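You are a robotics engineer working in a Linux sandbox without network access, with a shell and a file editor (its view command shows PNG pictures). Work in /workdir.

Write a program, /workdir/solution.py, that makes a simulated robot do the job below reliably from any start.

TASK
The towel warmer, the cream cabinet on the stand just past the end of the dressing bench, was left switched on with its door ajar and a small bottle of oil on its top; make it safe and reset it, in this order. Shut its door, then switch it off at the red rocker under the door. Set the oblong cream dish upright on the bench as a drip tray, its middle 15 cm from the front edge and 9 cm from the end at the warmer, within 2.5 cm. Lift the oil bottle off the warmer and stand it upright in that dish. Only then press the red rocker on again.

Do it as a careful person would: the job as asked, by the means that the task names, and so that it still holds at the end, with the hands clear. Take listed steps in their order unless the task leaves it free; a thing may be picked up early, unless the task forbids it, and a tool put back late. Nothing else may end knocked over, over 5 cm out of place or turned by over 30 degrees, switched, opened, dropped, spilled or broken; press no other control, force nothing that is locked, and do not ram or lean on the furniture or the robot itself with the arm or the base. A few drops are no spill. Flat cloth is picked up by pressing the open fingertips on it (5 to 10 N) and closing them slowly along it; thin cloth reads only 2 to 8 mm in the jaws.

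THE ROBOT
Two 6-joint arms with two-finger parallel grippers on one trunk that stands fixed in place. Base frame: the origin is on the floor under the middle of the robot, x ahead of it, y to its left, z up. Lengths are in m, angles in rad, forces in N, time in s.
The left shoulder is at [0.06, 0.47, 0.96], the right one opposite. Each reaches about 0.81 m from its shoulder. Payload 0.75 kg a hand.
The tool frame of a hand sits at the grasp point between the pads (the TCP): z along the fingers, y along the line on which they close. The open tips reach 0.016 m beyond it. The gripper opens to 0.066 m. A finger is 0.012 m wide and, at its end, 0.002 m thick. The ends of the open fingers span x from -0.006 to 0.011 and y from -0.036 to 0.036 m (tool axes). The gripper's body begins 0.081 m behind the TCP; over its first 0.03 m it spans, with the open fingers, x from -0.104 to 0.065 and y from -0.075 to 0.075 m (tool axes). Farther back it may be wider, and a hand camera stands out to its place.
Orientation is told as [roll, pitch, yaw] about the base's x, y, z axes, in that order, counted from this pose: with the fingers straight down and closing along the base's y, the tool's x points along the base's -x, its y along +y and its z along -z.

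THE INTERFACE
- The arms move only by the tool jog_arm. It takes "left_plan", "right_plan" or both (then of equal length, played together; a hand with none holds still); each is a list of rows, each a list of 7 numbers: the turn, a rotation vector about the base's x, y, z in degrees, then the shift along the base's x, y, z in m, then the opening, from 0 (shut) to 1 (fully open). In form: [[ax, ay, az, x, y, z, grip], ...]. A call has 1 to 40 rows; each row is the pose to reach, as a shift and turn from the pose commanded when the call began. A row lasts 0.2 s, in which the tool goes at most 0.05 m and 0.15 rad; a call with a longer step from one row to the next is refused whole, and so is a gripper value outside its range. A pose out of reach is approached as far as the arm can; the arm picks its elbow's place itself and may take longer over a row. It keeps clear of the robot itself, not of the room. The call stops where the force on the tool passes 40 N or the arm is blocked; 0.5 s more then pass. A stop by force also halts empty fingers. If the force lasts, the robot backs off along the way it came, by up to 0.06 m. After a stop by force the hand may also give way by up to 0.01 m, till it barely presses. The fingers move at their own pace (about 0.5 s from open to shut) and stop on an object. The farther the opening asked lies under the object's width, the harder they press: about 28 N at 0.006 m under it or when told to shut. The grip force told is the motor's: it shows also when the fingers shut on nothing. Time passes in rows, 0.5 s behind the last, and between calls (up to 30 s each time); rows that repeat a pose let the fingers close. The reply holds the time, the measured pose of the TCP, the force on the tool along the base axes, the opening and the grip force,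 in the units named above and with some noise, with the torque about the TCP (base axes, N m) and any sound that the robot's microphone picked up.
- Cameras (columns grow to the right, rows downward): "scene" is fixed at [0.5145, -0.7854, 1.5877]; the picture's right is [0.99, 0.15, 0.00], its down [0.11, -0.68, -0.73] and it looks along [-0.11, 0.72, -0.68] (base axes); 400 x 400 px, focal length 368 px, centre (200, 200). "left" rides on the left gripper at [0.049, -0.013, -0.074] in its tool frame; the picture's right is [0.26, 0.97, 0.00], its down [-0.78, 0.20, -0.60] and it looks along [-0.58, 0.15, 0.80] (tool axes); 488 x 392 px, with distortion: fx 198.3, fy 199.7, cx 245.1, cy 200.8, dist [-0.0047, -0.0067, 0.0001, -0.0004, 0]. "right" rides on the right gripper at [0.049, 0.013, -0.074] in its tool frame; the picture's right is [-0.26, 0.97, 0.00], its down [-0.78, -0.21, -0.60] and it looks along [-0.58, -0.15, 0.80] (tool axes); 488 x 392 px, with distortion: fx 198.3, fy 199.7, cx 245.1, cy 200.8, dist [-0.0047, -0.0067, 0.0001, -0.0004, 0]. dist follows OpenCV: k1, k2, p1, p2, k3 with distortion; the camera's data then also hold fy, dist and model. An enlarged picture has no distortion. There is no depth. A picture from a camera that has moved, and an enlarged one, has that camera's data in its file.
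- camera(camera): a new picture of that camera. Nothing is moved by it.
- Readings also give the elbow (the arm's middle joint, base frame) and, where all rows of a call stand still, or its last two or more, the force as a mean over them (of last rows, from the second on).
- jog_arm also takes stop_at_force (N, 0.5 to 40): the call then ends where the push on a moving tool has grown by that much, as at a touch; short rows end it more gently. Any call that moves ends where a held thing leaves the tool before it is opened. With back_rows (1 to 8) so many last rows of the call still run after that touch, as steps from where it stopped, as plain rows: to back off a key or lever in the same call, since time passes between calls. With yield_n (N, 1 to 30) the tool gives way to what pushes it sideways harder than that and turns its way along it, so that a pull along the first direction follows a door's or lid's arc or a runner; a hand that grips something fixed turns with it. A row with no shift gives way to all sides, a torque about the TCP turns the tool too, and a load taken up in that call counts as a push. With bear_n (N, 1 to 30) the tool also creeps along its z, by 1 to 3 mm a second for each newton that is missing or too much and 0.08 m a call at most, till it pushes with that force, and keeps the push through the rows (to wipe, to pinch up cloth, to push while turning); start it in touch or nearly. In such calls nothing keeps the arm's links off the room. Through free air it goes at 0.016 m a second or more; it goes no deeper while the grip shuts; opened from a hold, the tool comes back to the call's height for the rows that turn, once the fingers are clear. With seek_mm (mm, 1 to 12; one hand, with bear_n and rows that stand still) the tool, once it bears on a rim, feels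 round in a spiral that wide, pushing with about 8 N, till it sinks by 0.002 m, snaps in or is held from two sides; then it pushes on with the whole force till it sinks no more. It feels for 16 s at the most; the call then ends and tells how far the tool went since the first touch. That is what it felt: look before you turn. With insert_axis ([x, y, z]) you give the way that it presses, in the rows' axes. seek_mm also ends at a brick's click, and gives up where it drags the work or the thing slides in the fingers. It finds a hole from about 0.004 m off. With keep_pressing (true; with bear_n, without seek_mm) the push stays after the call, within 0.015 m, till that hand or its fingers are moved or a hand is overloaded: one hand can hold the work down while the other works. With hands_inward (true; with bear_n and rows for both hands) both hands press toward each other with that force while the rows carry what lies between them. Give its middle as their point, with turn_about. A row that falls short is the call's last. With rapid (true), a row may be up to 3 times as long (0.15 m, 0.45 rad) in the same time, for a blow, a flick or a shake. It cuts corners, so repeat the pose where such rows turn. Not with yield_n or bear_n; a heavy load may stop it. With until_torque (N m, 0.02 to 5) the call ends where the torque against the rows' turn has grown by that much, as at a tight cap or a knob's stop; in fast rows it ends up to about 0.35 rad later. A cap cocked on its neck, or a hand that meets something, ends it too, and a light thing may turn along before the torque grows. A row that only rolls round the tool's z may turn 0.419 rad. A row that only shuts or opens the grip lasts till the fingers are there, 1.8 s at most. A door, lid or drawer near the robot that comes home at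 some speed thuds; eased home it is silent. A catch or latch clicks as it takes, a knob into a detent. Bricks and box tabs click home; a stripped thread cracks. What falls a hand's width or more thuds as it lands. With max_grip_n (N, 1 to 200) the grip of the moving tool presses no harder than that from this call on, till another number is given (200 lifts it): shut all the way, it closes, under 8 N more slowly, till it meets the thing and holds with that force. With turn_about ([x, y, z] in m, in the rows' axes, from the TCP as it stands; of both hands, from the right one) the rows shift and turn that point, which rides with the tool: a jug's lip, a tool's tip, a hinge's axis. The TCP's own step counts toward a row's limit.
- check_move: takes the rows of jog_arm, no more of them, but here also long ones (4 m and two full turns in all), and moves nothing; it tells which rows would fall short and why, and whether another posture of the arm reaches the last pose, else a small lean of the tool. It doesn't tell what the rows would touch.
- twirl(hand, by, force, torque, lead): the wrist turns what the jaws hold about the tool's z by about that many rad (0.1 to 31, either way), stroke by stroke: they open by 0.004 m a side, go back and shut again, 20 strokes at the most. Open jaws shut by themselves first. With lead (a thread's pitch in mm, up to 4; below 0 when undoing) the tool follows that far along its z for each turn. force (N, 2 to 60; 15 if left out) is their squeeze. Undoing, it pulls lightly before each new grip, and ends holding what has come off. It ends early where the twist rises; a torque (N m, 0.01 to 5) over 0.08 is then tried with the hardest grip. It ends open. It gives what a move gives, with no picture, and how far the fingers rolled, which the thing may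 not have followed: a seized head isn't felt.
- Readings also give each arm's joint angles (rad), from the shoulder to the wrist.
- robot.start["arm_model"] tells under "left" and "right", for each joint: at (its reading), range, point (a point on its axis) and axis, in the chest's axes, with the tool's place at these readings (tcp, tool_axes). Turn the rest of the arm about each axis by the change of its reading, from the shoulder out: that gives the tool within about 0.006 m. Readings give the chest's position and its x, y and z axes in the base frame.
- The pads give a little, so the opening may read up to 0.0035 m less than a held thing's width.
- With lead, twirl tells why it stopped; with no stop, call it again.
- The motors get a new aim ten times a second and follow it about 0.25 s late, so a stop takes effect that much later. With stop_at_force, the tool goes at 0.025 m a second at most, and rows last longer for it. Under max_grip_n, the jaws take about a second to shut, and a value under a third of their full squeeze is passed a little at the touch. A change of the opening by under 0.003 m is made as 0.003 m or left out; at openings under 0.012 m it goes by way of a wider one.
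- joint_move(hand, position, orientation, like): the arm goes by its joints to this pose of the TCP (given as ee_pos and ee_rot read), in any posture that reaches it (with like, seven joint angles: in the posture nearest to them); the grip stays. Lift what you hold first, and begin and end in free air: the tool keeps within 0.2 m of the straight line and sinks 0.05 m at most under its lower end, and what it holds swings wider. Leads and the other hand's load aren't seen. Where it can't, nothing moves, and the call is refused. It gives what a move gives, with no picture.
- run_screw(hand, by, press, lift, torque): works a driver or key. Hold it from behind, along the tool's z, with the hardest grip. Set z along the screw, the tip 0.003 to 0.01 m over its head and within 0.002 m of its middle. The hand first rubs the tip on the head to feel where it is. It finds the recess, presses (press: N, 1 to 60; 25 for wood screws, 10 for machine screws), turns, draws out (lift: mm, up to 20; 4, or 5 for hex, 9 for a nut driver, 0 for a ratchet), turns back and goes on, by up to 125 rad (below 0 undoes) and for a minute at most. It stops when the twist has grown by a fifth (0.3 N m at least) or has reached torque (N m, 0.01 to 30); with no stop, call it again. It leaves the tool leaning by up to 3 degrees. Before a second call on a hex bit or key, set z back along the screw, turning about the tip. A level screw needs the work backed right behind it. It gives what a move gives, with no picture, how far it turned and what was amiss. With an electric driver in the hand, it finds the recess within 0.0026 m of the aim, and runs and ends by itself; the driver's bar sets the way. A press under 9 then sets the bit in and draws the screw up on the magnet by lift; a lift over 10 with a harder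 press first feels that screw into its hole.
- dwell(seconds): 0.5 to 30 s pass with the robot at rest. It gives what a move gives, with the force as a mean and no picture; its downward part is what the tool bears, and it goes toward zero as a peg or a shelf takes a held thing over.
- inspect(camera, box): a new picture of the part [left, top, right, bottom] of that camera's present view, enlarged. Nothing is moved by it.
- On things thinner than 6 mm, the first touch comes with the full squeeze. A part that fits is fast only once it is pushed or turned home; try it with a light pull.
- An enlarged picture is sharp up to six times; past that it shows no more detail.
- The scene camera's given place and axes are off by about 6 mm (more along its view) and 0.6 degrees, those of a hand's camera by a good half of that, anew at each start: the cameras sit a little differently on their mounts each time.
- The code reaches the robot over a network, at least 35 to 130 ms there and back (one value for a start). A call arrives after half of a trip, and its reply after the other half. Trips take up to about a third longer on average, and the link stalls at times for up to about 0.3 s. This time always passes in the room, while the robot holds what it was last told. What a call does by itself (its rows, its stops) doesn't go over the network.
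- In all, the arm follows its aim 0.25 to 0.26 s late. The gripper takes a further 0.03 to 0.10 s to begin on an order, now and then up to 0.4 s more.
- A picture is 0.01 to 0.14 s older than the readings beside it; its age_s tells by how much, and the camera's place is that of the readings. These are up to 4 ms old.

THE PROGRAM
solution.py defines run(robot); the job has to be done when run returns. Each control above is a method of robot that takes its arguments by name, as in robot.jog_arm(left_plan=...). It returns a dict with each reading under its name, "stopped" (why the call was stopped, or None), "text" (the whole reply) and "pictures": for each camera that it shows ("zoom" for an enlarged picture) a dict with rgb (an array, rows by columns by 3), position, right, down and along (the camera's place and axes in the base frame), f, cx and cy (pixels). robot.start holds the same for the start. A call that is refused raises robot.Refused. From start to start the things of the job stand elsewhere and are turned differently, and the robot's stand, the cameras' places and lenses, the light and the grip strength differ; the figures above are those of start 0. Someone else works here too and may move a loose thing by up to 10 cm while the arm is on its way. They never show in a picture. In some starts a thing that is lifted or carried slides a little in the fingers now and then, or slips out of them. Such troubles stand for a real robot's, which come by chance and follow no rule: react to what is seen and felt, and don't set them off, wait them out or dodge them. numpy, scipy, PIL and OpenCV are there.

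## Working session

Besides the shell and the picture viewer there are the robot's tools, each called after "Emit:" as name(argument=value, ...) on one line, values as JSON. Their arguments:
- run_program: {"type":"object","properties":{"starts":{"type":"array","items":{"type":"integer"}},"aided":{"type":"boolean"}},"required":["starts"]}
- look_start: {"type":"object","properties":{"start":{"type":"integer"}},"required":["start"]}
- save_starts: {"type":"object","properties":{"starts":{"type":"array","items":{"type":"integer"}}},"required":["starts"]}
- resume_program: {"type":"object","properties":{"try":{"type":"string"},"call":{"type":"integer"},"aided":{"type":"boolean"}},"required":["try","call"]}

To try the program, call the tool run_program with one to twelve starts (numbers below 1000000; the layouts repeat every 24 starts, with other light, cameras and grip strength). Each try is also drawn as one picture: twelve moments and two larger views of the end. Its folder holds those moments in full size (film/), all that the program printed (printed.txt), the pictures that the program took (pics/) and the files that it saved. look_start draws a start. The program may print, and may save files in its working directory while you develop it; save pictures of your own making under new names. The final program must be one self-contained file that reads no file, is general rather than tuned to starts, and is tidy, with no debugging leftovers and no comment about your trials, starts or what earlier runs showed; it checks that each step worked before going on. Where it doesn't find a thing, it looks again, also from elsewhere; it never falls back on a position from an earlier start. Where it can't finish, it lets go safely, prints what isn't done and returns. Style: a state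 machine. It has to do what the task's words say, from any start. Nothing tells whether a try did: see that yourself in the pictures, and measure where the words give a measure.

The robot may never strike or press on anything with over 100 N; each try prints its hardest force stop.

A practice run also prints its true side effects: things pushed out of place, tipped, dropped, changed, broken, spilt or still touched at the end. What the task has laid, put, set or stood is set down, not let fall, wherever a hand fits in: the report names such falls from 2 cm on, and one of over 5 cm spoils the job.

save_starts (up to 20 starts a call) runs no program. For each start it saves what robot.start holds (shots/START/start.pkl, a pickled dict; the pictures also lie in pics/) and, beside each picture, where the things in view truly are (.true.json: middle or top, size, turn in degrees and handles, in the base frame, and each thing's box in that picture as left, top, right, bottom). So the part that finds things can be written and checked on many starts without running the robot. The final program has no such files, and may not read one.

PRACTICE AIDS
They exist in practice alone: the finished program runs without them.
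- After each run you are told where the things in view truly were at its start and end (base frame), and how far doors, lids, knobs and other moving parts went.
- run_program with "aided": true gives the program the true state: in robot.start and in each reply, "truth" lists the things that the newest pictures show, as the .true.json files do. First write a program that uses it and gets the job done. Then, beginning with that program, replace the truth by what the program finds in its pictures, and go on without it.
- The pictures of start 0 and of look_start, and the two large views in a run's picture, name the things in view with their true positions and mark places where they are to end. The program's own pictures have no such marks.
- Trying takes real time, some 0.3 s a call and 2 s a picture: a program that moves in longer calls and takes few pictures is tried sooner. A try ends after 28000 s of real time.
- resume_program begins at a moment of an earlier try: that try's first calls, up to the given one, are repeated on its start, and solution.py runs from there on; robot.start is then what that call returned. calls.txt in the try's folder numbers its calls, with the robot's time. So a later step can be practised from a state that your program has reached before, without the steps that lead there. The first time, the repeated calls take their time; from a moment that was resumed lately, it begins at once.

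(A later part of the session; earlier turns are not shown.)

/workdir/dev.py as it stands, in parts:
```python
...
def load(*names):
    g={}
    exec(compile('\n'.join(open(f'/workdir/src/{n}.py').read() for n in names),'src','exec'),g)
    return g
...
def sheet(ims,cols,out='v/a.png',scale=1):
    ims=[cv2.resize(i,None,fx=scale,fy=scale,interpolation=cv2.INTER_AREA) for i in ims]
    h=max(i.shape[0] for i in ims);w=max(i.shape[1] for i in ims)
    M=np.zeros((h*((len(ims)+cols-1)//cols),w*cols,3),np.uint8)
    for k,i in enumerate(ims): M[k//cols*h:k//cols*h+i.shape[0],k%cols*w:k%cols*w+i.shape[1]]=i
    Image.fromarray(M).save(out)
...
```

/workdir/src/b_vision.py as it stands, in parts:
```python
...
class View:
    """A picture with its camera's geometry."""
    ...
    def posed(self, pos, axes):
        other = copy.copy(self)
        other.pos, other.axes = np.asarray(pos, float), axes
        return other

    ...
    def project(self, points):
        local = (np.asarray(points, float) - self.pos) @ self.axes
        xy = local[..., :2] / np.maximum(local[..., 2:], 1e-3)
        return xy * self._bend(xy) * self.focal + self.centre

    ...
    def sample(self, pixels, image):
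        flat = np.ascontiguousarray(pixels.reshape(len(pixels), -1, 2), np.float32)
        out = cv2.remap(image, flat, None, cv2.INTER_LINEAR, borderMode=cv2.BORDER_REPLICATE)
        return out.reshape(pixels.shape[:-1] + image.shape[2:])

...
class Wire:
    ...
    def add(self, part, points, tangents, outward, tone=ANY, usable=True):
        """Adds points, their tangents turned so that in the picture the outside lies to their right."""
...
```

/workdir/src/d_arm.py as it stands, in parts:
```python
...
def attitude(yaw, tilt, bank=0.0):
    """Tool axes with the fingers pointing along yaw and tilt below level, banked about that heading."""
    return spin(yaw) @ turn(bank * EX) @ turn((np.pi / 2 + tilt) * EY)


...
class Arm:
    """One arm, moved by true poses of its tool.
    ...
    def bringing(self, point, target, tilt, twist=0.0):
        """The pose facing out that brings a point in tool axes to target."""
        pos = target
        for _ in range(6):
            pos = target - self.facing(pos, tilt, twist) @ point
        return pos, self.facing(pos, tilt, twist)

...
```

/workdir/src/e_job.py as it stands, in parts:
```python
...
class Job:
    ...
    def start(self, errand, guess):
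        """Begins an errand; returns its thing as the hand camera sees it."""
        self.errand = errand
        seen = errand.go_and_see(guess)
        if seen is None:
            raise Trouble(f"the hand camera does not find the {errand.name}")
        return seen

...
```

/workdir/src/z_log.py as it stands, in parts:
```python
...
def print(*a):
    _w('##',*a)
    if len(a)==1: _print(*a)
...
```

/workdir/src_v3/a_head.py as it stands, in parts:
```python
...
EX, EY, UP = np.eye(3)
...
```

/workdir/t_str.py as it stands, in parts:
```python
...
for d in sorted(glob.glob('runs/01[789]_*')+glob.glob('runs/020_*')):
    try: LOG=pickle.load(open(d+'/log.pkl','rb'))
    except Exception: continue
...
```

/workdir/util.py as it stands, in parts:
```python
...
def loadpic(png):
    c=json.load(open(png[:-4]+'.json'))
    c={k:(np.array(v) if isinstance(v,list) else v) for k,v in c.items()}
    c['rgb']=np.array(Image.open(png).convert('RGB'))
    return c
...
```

```bash
cd /workdir && cat > t_f.py <<'E'
import glob,re,numpy as np,collections,sys
R=collections.defaultdict(list)
for d in sorted(sum([glob.glob(f'runs/{r}_*') for r in sys.argv[1:]],[])):
    try: txt=open(d+'/log.txt').read()
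    except Exception: continue
    st=None
    for l in txt.split('\n'):
        if l.startswith('====='): st=l[6:]
        m=re.match(r'\[(\d+)\] t=\S+ (\w) (glide|_play|grip) p=(\[[^\]]*\]).* F=(\[[^\]]*\])',l)
        if m: R[st,m[2],m[3]=='_play'].append((round(float(np.linalg.norm(eval(m[5]))),1),d[5:],m[1],m[4],m[5]))
for k,v in R.items():
    v.sort(reverse=True);seen=set();print(k)
    for x in v:
        if x[1] not in seen and x[0]>27:
            seen.add(x[1]);print('    ',*x)
        if len(seen)>=5:break
E
python3 t_f.py 017 018 019 020
cat > t_tilt.py <<'E'
from dev import *
import pickle
g=load('a_head','b_vision','c_things','c_loose','d_arm','d_errand','e_job');globals().update(g)
class Rb: pass
r=Rb();r.start=pickle.load(open(sorted(glob.glob('shots/*/start.pkl'))[0],'rb'))
A=Arm(r,'right',0);B=Arm(r,'left',0)
def stretch(a,p,R): return np.linalg.norm(p-a.links[2]*R[:,2]-a.shoulder)/a.links[:2].sum()
def pinch(foot,t):
    wall=foot+[0,0.0035-0.045,0.016];axes=attitude(0,np.radians(t),np.radians(17));return wall+0.02*UP,axes
for dx,dy in [(.388,.293),(.438,.343),(.438,.443),(.488,.293),(.488,.393),(.538,.293),(.538,.343)]:
    sx,sy=dx+.089,dy-.014;goal=np.array([sx+.023,sy-.461,.85]);ho=np.array([sx-.074,sy-.313,.964]);top=np.array([dx+.142,dy-.103,1.234])
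    print(dx,dy,'pinch',[round(stretch(A,*pinch(goal,t)),3) for t in (60,50,45,40,35)],'\n    ho',[round(stretch(A,*A.bringing(np.zeros(3),ho,np.radians(t))),3) for t in (50,45,40,35)],'goal',[round(stretch(A,*A.bringing(np.zeros(3),goal+.114*UP,np.radians(t))),3) for t in (50,45,40,35)],'top',[round(stretch(B,*B.bringing(np.zeros(3),top,np.radians(t))),3) for t in (13,8,3)])
print([round(stretch(A,*pinch(np.array([.693,-.356,.85]),t)),3) for t in (60,50,45,40,35)])
E
python3 t_tilt.py | sed 's/np.float64//g'
```

```text
('shut_door', 'l', False)
('shut_door', 'l', True)
('switch_off', 'l', False)
('switch_off', 'l', True)
('take_stock', 'l', False)
('set_dish', 'r', False)
     39.1 020_start41 90 [ 0.6519 -0.1857  0.8913] [36.1, 14.8, -2.1]
     38.9 020_start45 92 [ 0.658  -0.1774  0.8927] [35.3, 16.3, -1.0]
     35.9 018_start21 89 [ 0.6532 -0.1738  0.8939] [-32.2, -14.9, -5.2]
     35.3 019_start36 91 [ 0.6536 -0.171   0.8928] [31.9, 15.1, -0.9]
     35.2 018_start17 92 [ 0.6556 -0.1833  0.8926] [-32.2, -13.4, -4.8]
('set_dish', 'r', True)
     36.7 018_start21 94 [ 0.6564 -0.1763  0.8851] [-32.7, -16.2, -3.8]
     36.6 018_start17 97 [ 0.6537 -0.1836  0.8749] [33.4, 14.6, -2.9]
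     32.0 020_start33 96 [ 0.6609 -0.2311  0.8814] [30.3, 10.1, -2.0]
     30.4 019_start33 96 [ 0.6609 -0.2264  0.889 ] [-28.7, -9.5, -3.2]
     29.8 019_start39 94 [ 0.5993 -0.1233  0.88  ] [25.0, 15.7, -3.8]
('take_stock', 'r', False)
('fetch_bottle', 'l', False)
     31.8 020_start44 130 [0.6834 0.1931 1.2363] [-25.9, 11.0, -14.8]
     30.7 020_start41 123 [0.6832 0.2374 1.2359] [-25.3, 8.8, -15.1]
     30.3 018_start21 126 [0.6828 0.2412 1.2363] [-25.8, 7.2, -14.1]
     30.2 018_start17 126 [0.6802 0.2365 1.2374] [-24.2, 10.7, -14.6]
     29.5 020_start45 123 [0.685  0.2456 1.2349] [-24.4, 8.5, -14.2]
('fetch_bottle', 'l', True)
('stand_bottle', 'r', False)
     37.6 020_start41 171 [0.5554 0.0182 0.9665] [27.5, 25.6, 1.1]
     37.3 020_start45 170 [0.5617 0.0016 0.9654] [-26.3, -25.1, -8.5]
     37.3 018_start21 170 [0.5544 0.0192 0.9636] [-25.7, -26.1, -6.8]
     37.1 018_start5 176 [0.4533 0.1214 0.8944] [20.7, 30.6, -3.1]
     36.8 019_start38 177 [0.4556 0.1162 0.9611] [-20.0, -30.3, -6.3]
('stand_bottle', 'r', True)
     40.2 018_start21 183 [ 0.6582 -0.1287  0.943 ] [35.2, 19.4, 1.3]
     38.2 019_start40 227 [ 0.6125 -0.078   0.9335] [30.7, 22.6, 2.0]
     36.9 019_start36 182 [ 0.6606 -0.1215  0.9489] [32.7, 17.1, 0.7]
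     33.0 017_start9 183 [ 0.6615 -0.1873  0.941 ] [29.8, 14.2, 1.2]
     32.6 017_start8 188 [ 0.6106 -0.0835  0.9525] [26.8, 18.4, 1.9]
('switch_on', 'l', False)
('switch_on', 'l', True)
('clear_hands', 'l', False)
('clear_hands', 'r', False)
('look_over', 'l', False)
0.388 0.293 pinch [(0.665), (0.624), (0.606), (0.591), (0.579)] 
    ho [(0.75), (0.723), (0.698), (0.674)] goal [(0.705), (0.678), (0.653), (0.629)] top [(0.785), (0.762), (0.741)]
0.438 0.343 pinch [(0.776), (0.737), (0.72), (0.706), (0.694)] 
    ho [(0.859), (0.833), (0.809), (0.786)] goal [(0.813), (0.787), (0.762), (0.739)] top [(0.811), (0.789), (0.769)]
0.438 0.443 pinch [(0.874), (0.841), (0.828), (0.816), (0.808)] 
    ho [(0.987), (0.962), (0.938), (0.915)] goal [(0.91), (0.885), (0.86), (0.838)] top [(0.771), (0.748), (0.727)]
0.488 0.293 pinch [(0.809), (0.766), (0.747), (0.73), (0.716)] 
    ho [(0.854), (0.828), (0.803), (0.781)] goal [(0.839), (0.813), (0.788), (0.765)] top [(0.898), (0.877), (0.859)]
0.488 0.393 pinch [(0.888), (0.851), (0.835), (0.821), (0.81)] 
    ho [(0.971), (0.945), (0.921), (0.899)] goal [(0.923), (0.897), (0.873), (0.85)] top [(0.848), (0.827), (0.808)]
0.538 0.293 pinch [(0.884), (0.84), (0.82), (0.803), (0.789)] 
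    ho [(0.912), (0.886), (0.862), (0.839)] goal [(0.909), (0.883), (0.859), (0.837)] top [(0.959), (0.939), (0.922)]
0.538 0.343 pinch [(0.917), (0.876), (0.858), (0.842), (0.829)] 
    ho [(0.966), (0.94), (0.916), (0.894)] goal [(0.946), (0.921), (0.897), (0.874)] top [(0.933), (0.913), (0.895)]
[(0.893), (0.842), (0.819), (0.798), (0.779)]
```

```bash
cd /workdir && ls runs/020_start41/pics | tr '\n' ' '; cat > t_st.py <<'E'
from dev import *
import pickle
g=load('a_head','b_vision','c_things','c_loose');globals().update(g)
d='runs/020_start41'
LOG=pickle.load(open(d+'/log.pkl','rb'))
ims=[]
wx,wy=.627-.014,.329+.209
for n,side,pos,axes,w,pose,off in LOG:
    if n in (158,165):
        f=sorted(glob.glob(d+'/pics/*right.png'))
        k=[x[0] for x in LOG if x[1]=='right'].index(n)
        f=[x for x in f if '000_' not in x][k]
        v=View(loadpic(f)).posed(pos,axes)
        X,Y=np.meshgrid(np.arange(-.2,.1,.0005),np.arange(-.7,-.4,.0005),indexing='ij')
        P=np.stack([X[::-1]+wx,Y[:,::-1]+wy,0*X+.8],-1)
        im=v.sample(v.project(P),v.rgb).copy()
        for x in np.arange(-.2,.1,.05): cv2.line(im,(0,int((.1-x)/.0005)),(15,int((.1-x)/.0005)),(255,0,0));cv2.putText(im,'%.2f'%x,(15,int((.1-x)/.0005)),0,.4,(255,0,0))
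        for y in np.arange(-.7,-.4,.05): cv2.line(im,(int((-.4-y)/.0005),0),(int((-.4-y)/.0005),15),(255,0,0));cv2.putText(im,'%.2f'%y,(int((-.4-y)/.0005),25),0,.4,(255,0,0))
        ims.append(im)
sheet(ims,2)
E
python3 t_st.py
```

```text
000_left.json 000_left.png 000_right.json 000_right.png 000_scene.json 000_scene.png 002_scene.json 002_scene.png 003_zoom.json 003_zoom.png 004_zoom.json 004_zoom.png 005_zoom.json 005_zoom.png 006_zoom.json 006_zoom.png 012_left.json 012_left.png 039_scene.json 039_scene.png 040_zoom.json 040_zoom.png 041_zoom.json 041_zoom.png 042_zoom.json 042_zoom.png 043_zoom.json 043_zoom.png 048_left.json 048_left.png 050_left.json 050_left.png 051_zoom.json 051_zoom.png 055_zoom.json 055_zoom.png 056_left.json 056_left.png 072_zoom.json 072_zoom.png 073_left.json 073_left.png 078_scene.json 078_scene.png 079_zoom.json 079_zoom.png 080_zoom.json 080_zoom.png 081_zoom.json 081_zoom.png 082_zoom.json 082_zoom.png 088_right.json 088_right.png 092_right.json 092_right.png 094_right.json 094_right.png 096_right.json 096_right.png 101_right.json 101_right.png 105_right.json 105_right.png 107_right.json 107_right.png 122_scene.json 122_scene.png 123_zoom.json 123_zoom.png 124_zoom.json 124_zoom.png 125_zoom.json 125_zoom.png 126_zoom.json 126_zoom.png 132_left.json 132_left.png 135_left.json 135_left.png 137_left.json 137_left.png 140_left.json 140_left.png 143_zoom.json 143_zoom.png 147_zoom.json 147_zoom.png 150_zoom.json 150_zoom.png 153_zoom.json 153_zoom.png 156_zoom.json 156_zoom.png 172_scene.json 172_scene.png 173_zoom.json 173_zoom.png 174_zoom.json 174_zoom.png 175_zoom.json 175_zoom.png 176_zoom.json 176_zoom.png 182_right.json 182_right.png 185_right.json 185_right.png 187_right.json 187_right.png 189_right.json 189_right.png 194_zoom.json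 194_zoom.png 
```

View /workdir/v/a.png

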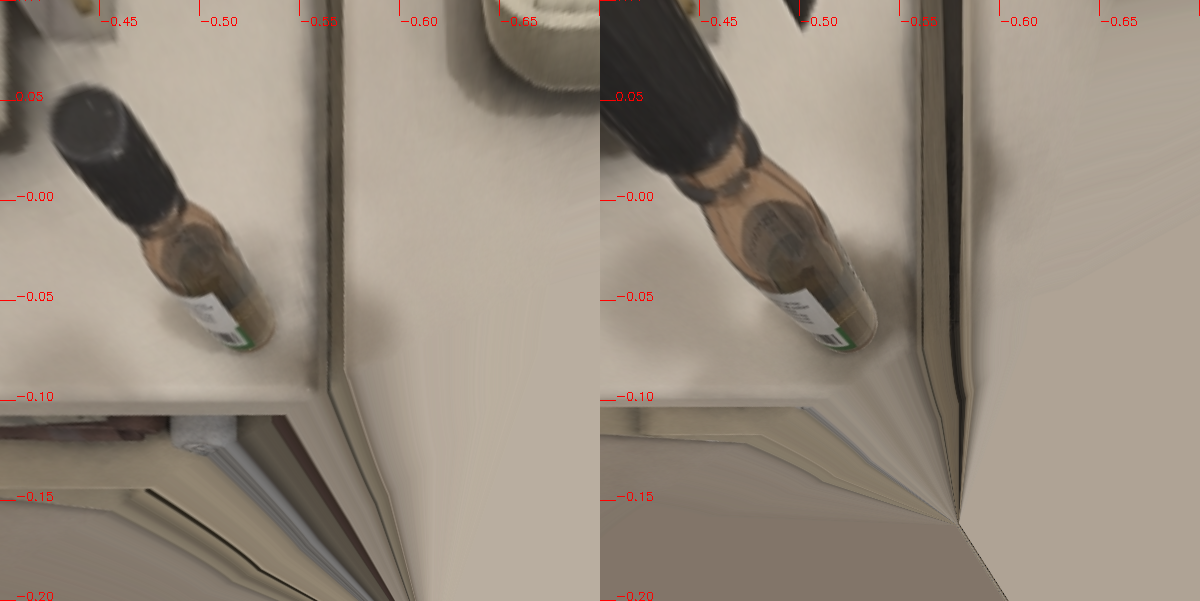

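```bash
cd /workdir && cp -r src src_v4 && awk '/===== set_dish/{f=1} /===== fetch_bottle/{f=0} f' runs/020_start48/log.txt | grep -vE "_play|follow" | cut -c1-170 | head -90
```

```text
===== set_dish
[74] t=73.7 r grip p=[ 0.1685 -0.6865  1.1622]  w=0.0661 F=[-0.3, 0.4, -0.2] 
[76] t=78.8 r glide p=[ 0.5212 -0.4321  0.9737] err=[-2.   1.9 -1.6] rot=0.9 w=0.0661 F=[-1.8, -0.6, 5.0] 
[77] t=79.6 r glide p=[ 0.5246 -0.4351  0.9739] err=[ 1.4 -1.1 -1.4] rot=0.3 w=0.0661 F=[13.1, 1.7, 0.9] 
[78] look right off=[ 0.6 -0.2 -0.2  4.4 -0.5 -5. ]
[78] sight dish (array([ 0.5962, -0.4071,  0.8512]), 0.003, 0.82, 0.1)
[79] t=81.7 r grip p=[ 0.5243 -0.4367  0.9734]  w=0.03 F=[14.5, 1.3, 0.7] 
[80] t=83.3 r glide p=[ 0.5746 -0.4639  0.9185] err=[-2.4  1.1 -2. ] rot=0.6 w=0.03 F=[-17.8, 3.1, -1.7] 
[82] t=84.6 r glide p=[ 0.5888 -0.4576  0.9006] err=[1.4 0.  1.3] rot=0.5 w=0.03 F=[-16.7, 1.5, 1.8] 
[84] t=86.3 r glide p=[ 0.597  -0.4505  0.8778] err=[1.4 0.7 0.1] rot=0.2 w=0.03 F=[-10.5, 0.6, 2.4] 
[86] t=89.5 r grip p=[ 0.5983 -0.4503  0.8778]  w=0.0031 F=[-16.9, 1.3, 1.8] 
      truth p dish [0.589, -0.43, 0.874] 3
[87] t=91.1 r glide p=[ 0.5947 -0.4505  0.8919] err=[-2.1 -0.2 -6.2] rot=0.8 w=0.0031 F=[-1.5, -0.4, -12.1] 
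      truth p dish [0.591, -0.43, 0.88] 3
[88] t=92.1 r glide p=[ 0.5959 -0.4514  0.8968] err=[-0.9 -1.  -1.3] rot=0.5 w=0.0031 F=[-1.4, 0.7, -11.6] 
[89] hold dish d=[ 1.7 -0.8  1.5] turn=[ 0.8  0.2 -0.4] up=[0.01  0.019 1.   ] foot=[ 0.5939 -0.4083  0.8695]  0.4
      truth p dish [0.602, -0.208, 0.88] 2
[90] t=97.5 r glide p=[ 0.5991 -0.2287  0.8952] err=[-1.2 -0.7 -2.4] rot=0.5 w=0.0031 F=[-21.7, -8.9, -2.8] 
[91] hold dish d=[ 0.1 -0.1 -0.2] turn=[ 0.6  0.5 -0.2] up=[0.015 0.015 1.   ] foot=[ 0.5969 -0.1854  0.8687]  0.43
      truth p dish [0.603, -0.211, 0.877] 2
[92] t=98.5 r glide p=[ 0.5998 -0.2306  0.8921] err=[-0.3 -2.5 -1. ] rot=0.6 w=0.0031 F=[25.3, 10.0, -4.5] 
      truth p dish [0.602, -0.211, 0.877] 2
[93] hold dish d=[-0.4 -0.8 -0.1] turn=[-0.3 -0.5  0.4] up=[-0.002  0.001  1.   ] foot=[ 0.5982 -0.188   0.8658]  0.43
      truth p dish [0.603, -0.207, 0.871] 2
[94] t=99.8 r glide p=[ 0.6008 -0.2274  0.887 ] err=[ 0.6 -0.3 -0.4] rot=0.1 w=0.0031 F=[-20.3, -8.0, -2.6] 
      truth p dish [0.604, -0.206, 0.87] 2
      truth p dish [0.603, -0.206, 0.868] 2
      truth p dish [0.603, -0.206, 0.865] 2
      truth p dish [0.603, -0.206, 0.863] 2
      truth p dish [0.603, -0.205, 0.863] 2
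      truth p dish [0.604, -0.205, 0.863] 1
      truth p dish [0.604, -0.205, 0.862] 0
[102] t=106.1 r feel p=[ 0.6016 -0.226   0.8766] err=[ 1.3  1.1 24.2] rot=0.7 w=0.0031 F=[5.6, 1.5, 9.4] 
[103] t=108.9 r grip p=[ 0.5992 -0.2207  0.8736]  w=0.0288 F=[-7.4, -0.5, 2.1] 
[104] t=111.1 r glide p=[ 0.5733 -0.241   0.9387] err=[0.9 0.4 3.8] rot=0.5 w=0.0294 F=[19.7, 8.5, -2.4] 
===== take_stock
[105] t=114.5 r glide p=[ 0.2791 -0.3719  1.1636] err=[-0.2  0.3  3.5] rot=1.3 w=0.0294 F=[1.4, -1.0, -8.6] 
## stock [ 0.6    -0.2041  0.8489] [ 0.0015 -0.0197 -0.0011] 0.8529411764705882 [0.6271 0.1787 1.1455] 0.9183673469387755 0.04942748389613413
===== set_dish
[112] t=122.3 r grip p=[ 0.1667 -0.6822  1.1582]  w=0.0661 F=[-1.5, 2.5, -0.3] 
[114] t=128.2 r glide p=[ 0.5379 -0.2367  0.9801] err=[-3.  -3.5  4.1] rot=0.3 w=0.0661 F=[-16.4, -6.1, -2.2] 
[115] t=129.0 r glide p=[ 0.5417 -0.2328  0.9767] err=[0.8 0.4 0.6] rot=0.5 w=0.0661 F=[-13.5, -8.0, -0.7] 
[116] look right off=[ 0.5 -0.2 -0.2  4.2 -0.5 -5.2]
[116] sight dish (array([ 0.6002, -0.1839,  0.85  ]), 0.007, 0.89, 0.1)
[117] t=131.2 r grip p=[ 0.5432 -0.2331  0.9768]  w=0.03 F=[-15.6, -9.0, -4.4] 
[118] t=133.2 r glide p=[ 0.5793 -0.2402  0.9197] err=[-2.   1.6  0.4] rot=0.5 w=0.03 F=[-19.4, -6.0, -2.1] 
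[120] t=134.5 r glide p=[ 0.5907 -0.234   0.8974] err=[0.2 1.2 0. ] rot=0.3 w=0.03 F=[-17.7, -8.0, 1.5] 
[122] t=136.1 r glide p=[ 0.5999 -0.2274  0.8766] err=[0.5 1.3 0.2] rot=0.5 w=0.03 F=[-19.1, -7.4, 1.8] 
      truth p dish [0.604, -0.203, 0.862] 0
[124] t=138.8 r grip p=[ 0.6018 -0.2262  0.8776]  w=0.0031 F=[-5.8, -1.8, 3.6] 
      truth p dish [0.599, -0.206, 0.872] 3
[125] t=140.2 r glide p=[ 0.5961 -0.2287  0.8875] err=[-3.6 -1.3 -9.2] rot=1.3 w=0.0031 F=[0.8, -0.8, -11.4] 
      truth p dish [0.603, -0.204, 0.878] 2
[126] t=141.2 r glide p=[ 0.5994 -0.2267  0.8933] err=[-0.4  0.6 -3.4] rot=0.1 w=0.0031 F=[-20.5, -8.9, -2.8] 
      truth p dish [0.603, -0.203, 0.878] 2
[127] hold dish d=[1.5 0.3 1.1] turn=[ 0.8  0.1 -0.1] up=[0.004 0.014 1.   ] foot=[ 0.5988 -0.1832  0.8663]  0.44
      truth p dish [0.605, -0.206, 0.883] 1
[128] t=142.3 r glide p=[ 0.6018 -0.2284  0.8972] err=[ 2.6 -0.   0.8] rot=0.3 w=0.0031 F=[16.2, 6.8, -5.9] 
[129] hold dish d=[-0.2 -0.6 -0.1] turn=[-0.1  0.3 -0.1] up=[-0.001  0.     1.   ] foot=[ 0.6014 -0.1851  0.8708]  0.46
      truth p dish [0.604, -0.205, 0.88] 1
[130] t=143.6 r glide p=[ 0.6001 -0.2273  0.8957] err=[1.4 0.5 3.3] rot=0.7 w=0.0031 F=[25.8, 8.5, -3.3] 
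[131] hold dish d=[ 0.2 -0.4  0.8] turn=[ 0.1 -0.1  0.3] up=[-0.012 -0.002  1.   ] foot=[ 0.6002 -0.184   0.8685]  0.43
      truth p dish [0.601, -0.204, 0.871] 1
[132] t=145.0 r glide p=[ 0.5981 -0.2274  0.8866] err=[-0.7  0.3 -0.7] rot=0.1 w=0.0031 F=[3.7, 2.9, 4.3] 
      truth p dish [0.601, -0.204, 0.87] 1
      truth p dish [0.601, -0.204, 0.868] 1
      truth p dish [0.602, -0.204, 0.866] 1
      truth p dish [0.602, -0.204, 0.864] 1
      truth p dish [0.602, -0.205, 0.863] 1
      truth p dish [0.602, -0.204, 0.863] 1
      truth p dish [0.603, -0.204, 0.862] 1
      truth p dish [0.603, -0.204, 0.862] 0
[140] t=151.4 r feel p=[ 0.5998 -0.2272  0.8768] err=[ 0.9  0.5 24.5] rot=0.5 w=0.0031 F=[4.0, 0.7, 8.9] 
[141] t=154.2 r grip p=[ 0.5998 -0.2285  0.8741]  w=0.0297 F=[1.4, -0.3, 6.1] 
[142] t=156.4 r glide p=[ 0.5726 -0.2491  0.9405] err=[-0.5 -0.5  4.9] rot=0.6 w=0.0297 F=[19.9, 7.7, -1.9] 
===== take_stock
[143] t=159.6 r glide p=[ 0.2788 -0.3751  1.1651] err=[-1.7 -0.1  5. ] rot=1.2 w=0.0297 F=[1.8, -0.5, -9.2] 
## stock [ 0.5984 -0.2037  0.8491] [-0.     -0.0193 -0.0009] 0.8235294117647058 [0.6263 0.1994 1.1372] 0.9387755102040817 0.04433010796568152
===== set_dish
[150] t=167.2 r grip p=[ 0.1658 -0.6823  1.1587]  w=0.0658 F=[-3.0, 5.7, -5.8] 
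[152] t=173.3 r glide p=[ 0.538  -0.2363  0.9805] err=[-1.5 -3.4  4.3] rot=0.4 w=0.0658 F=[-13.1, -7.0, -1.1] 
[153] t=174.1 r glide p=[ 0.5404 -0.2343  0.9775] err=[ 0.9 -1.4  1.2] rot=0.5 w=0.0658 F=[-12.8, -7.4, -1.1] 
[154] look right off=[ 0.1 -0.1 -0.1  4.1 -0.4 -5.5]
[154] sight dish (array([ 0.6002, -0.1866,  0.8493]), 0.007, 0.89, 0.1)
[155] t=176.3 r grip p=[ 0.5422 -0.2367  0.9762]  w=0.0297 F=[-14.6, -9.0, -2.9] 
[156] t=178.3 r glide p=[ 0.5797 -0.2435  0.9176] err=[-1.6  1.1 -1.1] rot=0.7 w=0.0297 F=[-19.5, -6.0, -2.3] 
[158] t=179.6 r glide p=[ 0.5908 -0.2362  0.8962] err=[ 0.2  1.7 -0.3] rot=0.3 w=0.0297 F=[-18.4, -8.3, 1.2] 
[160] t=181.1 r glide p=[ 0.5992 -0.2323  0.875 ] err=[-0.2 -0.6 -0.5] rot=0.5 w=0.0297 F=[-17.7, -7.6, 3.1] 
      truth p dish [0.603, -0.203, 0.862] 0
[162] t=184.6 r grip p=[ 0.6004 -0.23    0.8758]  w=0.0031 F=[-11.0, -4.7, 1.5] 
```

```bash
cd /workdir && cat > t_df.py <<'E'
import glob,re,numpy as np,sys
def arr(s): return np.array([float(x) for x in re.findall(r'-?\d+\.?\d*(?:e-?\d+)?',s)])
for d in sorted(sum([glob.glob(f'runs/{r}_*') for r in sys.argv[1:]],[])):
    try: txt=open(d+'/log.txt').read()
    except Exception: continue
    try:
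        sw=arr(re.findall(r'truth switch (\[[^\]]*\])',txt)[0]);ho=sw[:2]+[-.055-.015,-.52+.358]
        a=txt.index('===== fetch_bottle');b=txt.index('===== take_stock',a)
        bt=arr(re.findall(r'truth bottle (\[[^\]]*\])',txt[a:b])[-1])
        rk=arr(re.findall(r'## rocker (\[[^\]]*\])',txt)[0])
        st=arr(re.findall(r'## stock (\[[^\]]*\])',txt)[0]);sd=arr(re.findall(r'sight dish \(array\((\[[^\]]*\])',txt)[0])
        td=arr(re.findall(r'truth p dish (\[[^\]]*\])',txt)[0])
        print(d[5:],'handover',((bt[:2]-ho)*1e3).round(),'rocker',((rk-sw)*1e3).round(),'scene dish',((st-td)[:2]*1e3).round(),'hand dish',((sd-td)[:2]*1e3).round())
    except Exception as e: print(d,e)
E
python3 t_df.py 017 018 019 020
```

```text
017_start0 handover [-3.  5.] rocker [-4. -8.  0.] scene dish [-1.  6.] hand dish [ 4. 21.]
017_start13 handover [-8. -6.] rocker [-5. -1.  3.] scene dish [-11.   9.] hand dish [-11.   9.]
017_start19 handover [2. 2.] rocker [-8. -5.  2.] scene dish [1. 2.] hand dish [-3.  3.]
017_start4 handover [-11. -12.] rocker [ 1. 17.  6.] scene dish [-3.  2.] hand dish [-4.  7.]
017_start8 handover [-5. -6.] rocker [-4.  2.  2.] scene dish [-1.  1.] hand dish [11. -1.]
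017_start9 handover [ 0. -7.] rocker [-6.  7.  3.] scene dish [-4.  2.] hand dish [ 7. -1.]
018_start1 handover [ 4. -6.] rocker [-9.  2.  1.] scene dish [-1.  0.] hand dish [ 0. -5.]
018_start11 handover [-3.  2.] rocker [-6. -6.  2.] scene dish [-2.  2.] hand dish [  0. -10.]
018_start14 handover [ -1. -16.] rocker [-8.  7.  1.] scene dish [-1. -8.] hand dish [1. 3.]
018_start15 handover [-4.  4.] rocker [-5. -1.  4.] scene dish [-1.  3.] hand dish [-0.  6.]
018_start16 handover [ 2. -6.] rocker [-11.   7.  -1.] scene dish [-2.  3.] hand dish [ 4. -5.]
018_start17 handover [-1.  2.] rocker [-3. -3.  3.] scene dish [-2.  2.] hand dish [ 3. -6.]
018_start21 handover [-6. -1.] rocker [-3.  1.  2.] scene dish [-2. -0.] hand dish [1. 1.]
018_start22 handover [-8. -6.] rocker [ 1.  8. -2.] scene dish [-3.  4.] hand dish [-3. 10.]
018_start23 handover [7. 1.] rocker [-12.   2.   2.] scene dish [-3.  6.] hand dish [4. 1.]
018_start24 handover [0. 4.] rocker [-6. -8. -0.] scene dish [-2.  0.] hand dish [ 3. 20.]
018_start3 handover [-3. -7.] rocker [-5.  3.  2.] scene dish [-2. -1.] hand dish [3. 4.]
018_start5 handover [ 1. -1.] rocker [-8.  2.  1.] scene dish [-1.  1.] hand dish [-5. 10.]
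019_start25 handover [ 5. -2.] rocker [-10.   2.   0.] scene dish [-1.  1.] hand dish [ 0. -7.]
019_start26 handover [4. 5.] rocker [-9. -5.  2.] scene dish [-2.  5.] hand dish [ 2. -3.]
019_start28 handover [-6. -8.] rocker [-2. 11.  3.] scene dish [-1.  2.] hand dish [-3.  7.]
019_start29 handover [-1.  1.] rocker [-9.  1.  3.] scene dish [-2.  2.] hand dish [-3. 12.]
019_start31 handover [-10.  -8.] rocker [-3. 11.  3.] scene dish [-1.  2.] hand dish [ 9. -4.]
019_start32 handover [-7. -5.] rocker [1. 4. 1.] scene dish [ 1. -1.] hand dish [ 9. -2.]
019_start33 handover [ 0. -2.] rocker [-7.  6.  1.] scene dish [-2.  2.] hand dish [7. 0.]
019_start34 handover [  5. -10.] rocker [-6. -0.  2.] scene dish [-3.  2.] hand dish [1. 3.]
019_start36 handover [-1. -2.] rocker [-8.  7. -2.] scene dish [0. 2.] hand dish [4. 6.]
019_start38 handover [-3. -8.] rocker [-7.  9.  0.] scene dish [-1.  4.] hand dish [1. 5.]
019_start39 handover [1. 3.] rocker [-6. -7.  0.] scene dish [0. 3.] hand dish [-1.  5.]
019_start40 handover [ 4. -2.] rocker [-11.   7.  -1.] scene dish [-2.  3.] hand dish [ 3. -5.]
020_start32 handover [-8. -4.] rocker [0. 4. 1.] scene dish [ 1. -1.] hand dish [ 9. -1.]
020_start33 handover [-2. -4.] rocker [-7.  7.  2.] scene dish [-2.  2.] hand dish [ 8. -2.]
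020_start34 handover [ 5. -8.] rocker [-5.  1.  1.] scene dish [-3.  2.] hand dish [1. 3.]
020_start41 handover [-6.  1.] rocker [-4. -4.  1.] scene dish [-3.  1.] hand dish [ 2. -7.]
020_start42 handover [ 9. -3.] rocker [-13.   1.  -0.] scene dish [-1.  4.] hand dish [ 3. -3.]
020_start43 handover [7. 6.] rocker [-12.  -8.   0.] scene dish [-2.  2.] hand dish [-3.  3.]
020_start44 handover [-7. -5.] rocker [-1.  3.  4.] scene dish [-4.  1.] hand dish [0. 2.]
020_start45 handover [-6. -4.] rocker [-2.  4.  2.] scene dish [-2.  1.] hand dish [3. 1.]
020_start46 handover [-7. -5.] rocker [3. 7. 4.] scene dish [-3.  2.] hand dish [-5. 10.]
020_start47 handover [6. 2.] rocker [-11.   3.   2.] scene dish [-2.  3.] hand dish [5. 3.]
020_start48 handover [-4.  2.] rocker [-5. -7.  1.] scene dish [-4.  0.] hand dish [ 3. 22.]
020_start49 handover [  6. -13.] rocker [-11.   2.   1.] scene dish [-2. -4.] hand dish [ 0. -7.]
```

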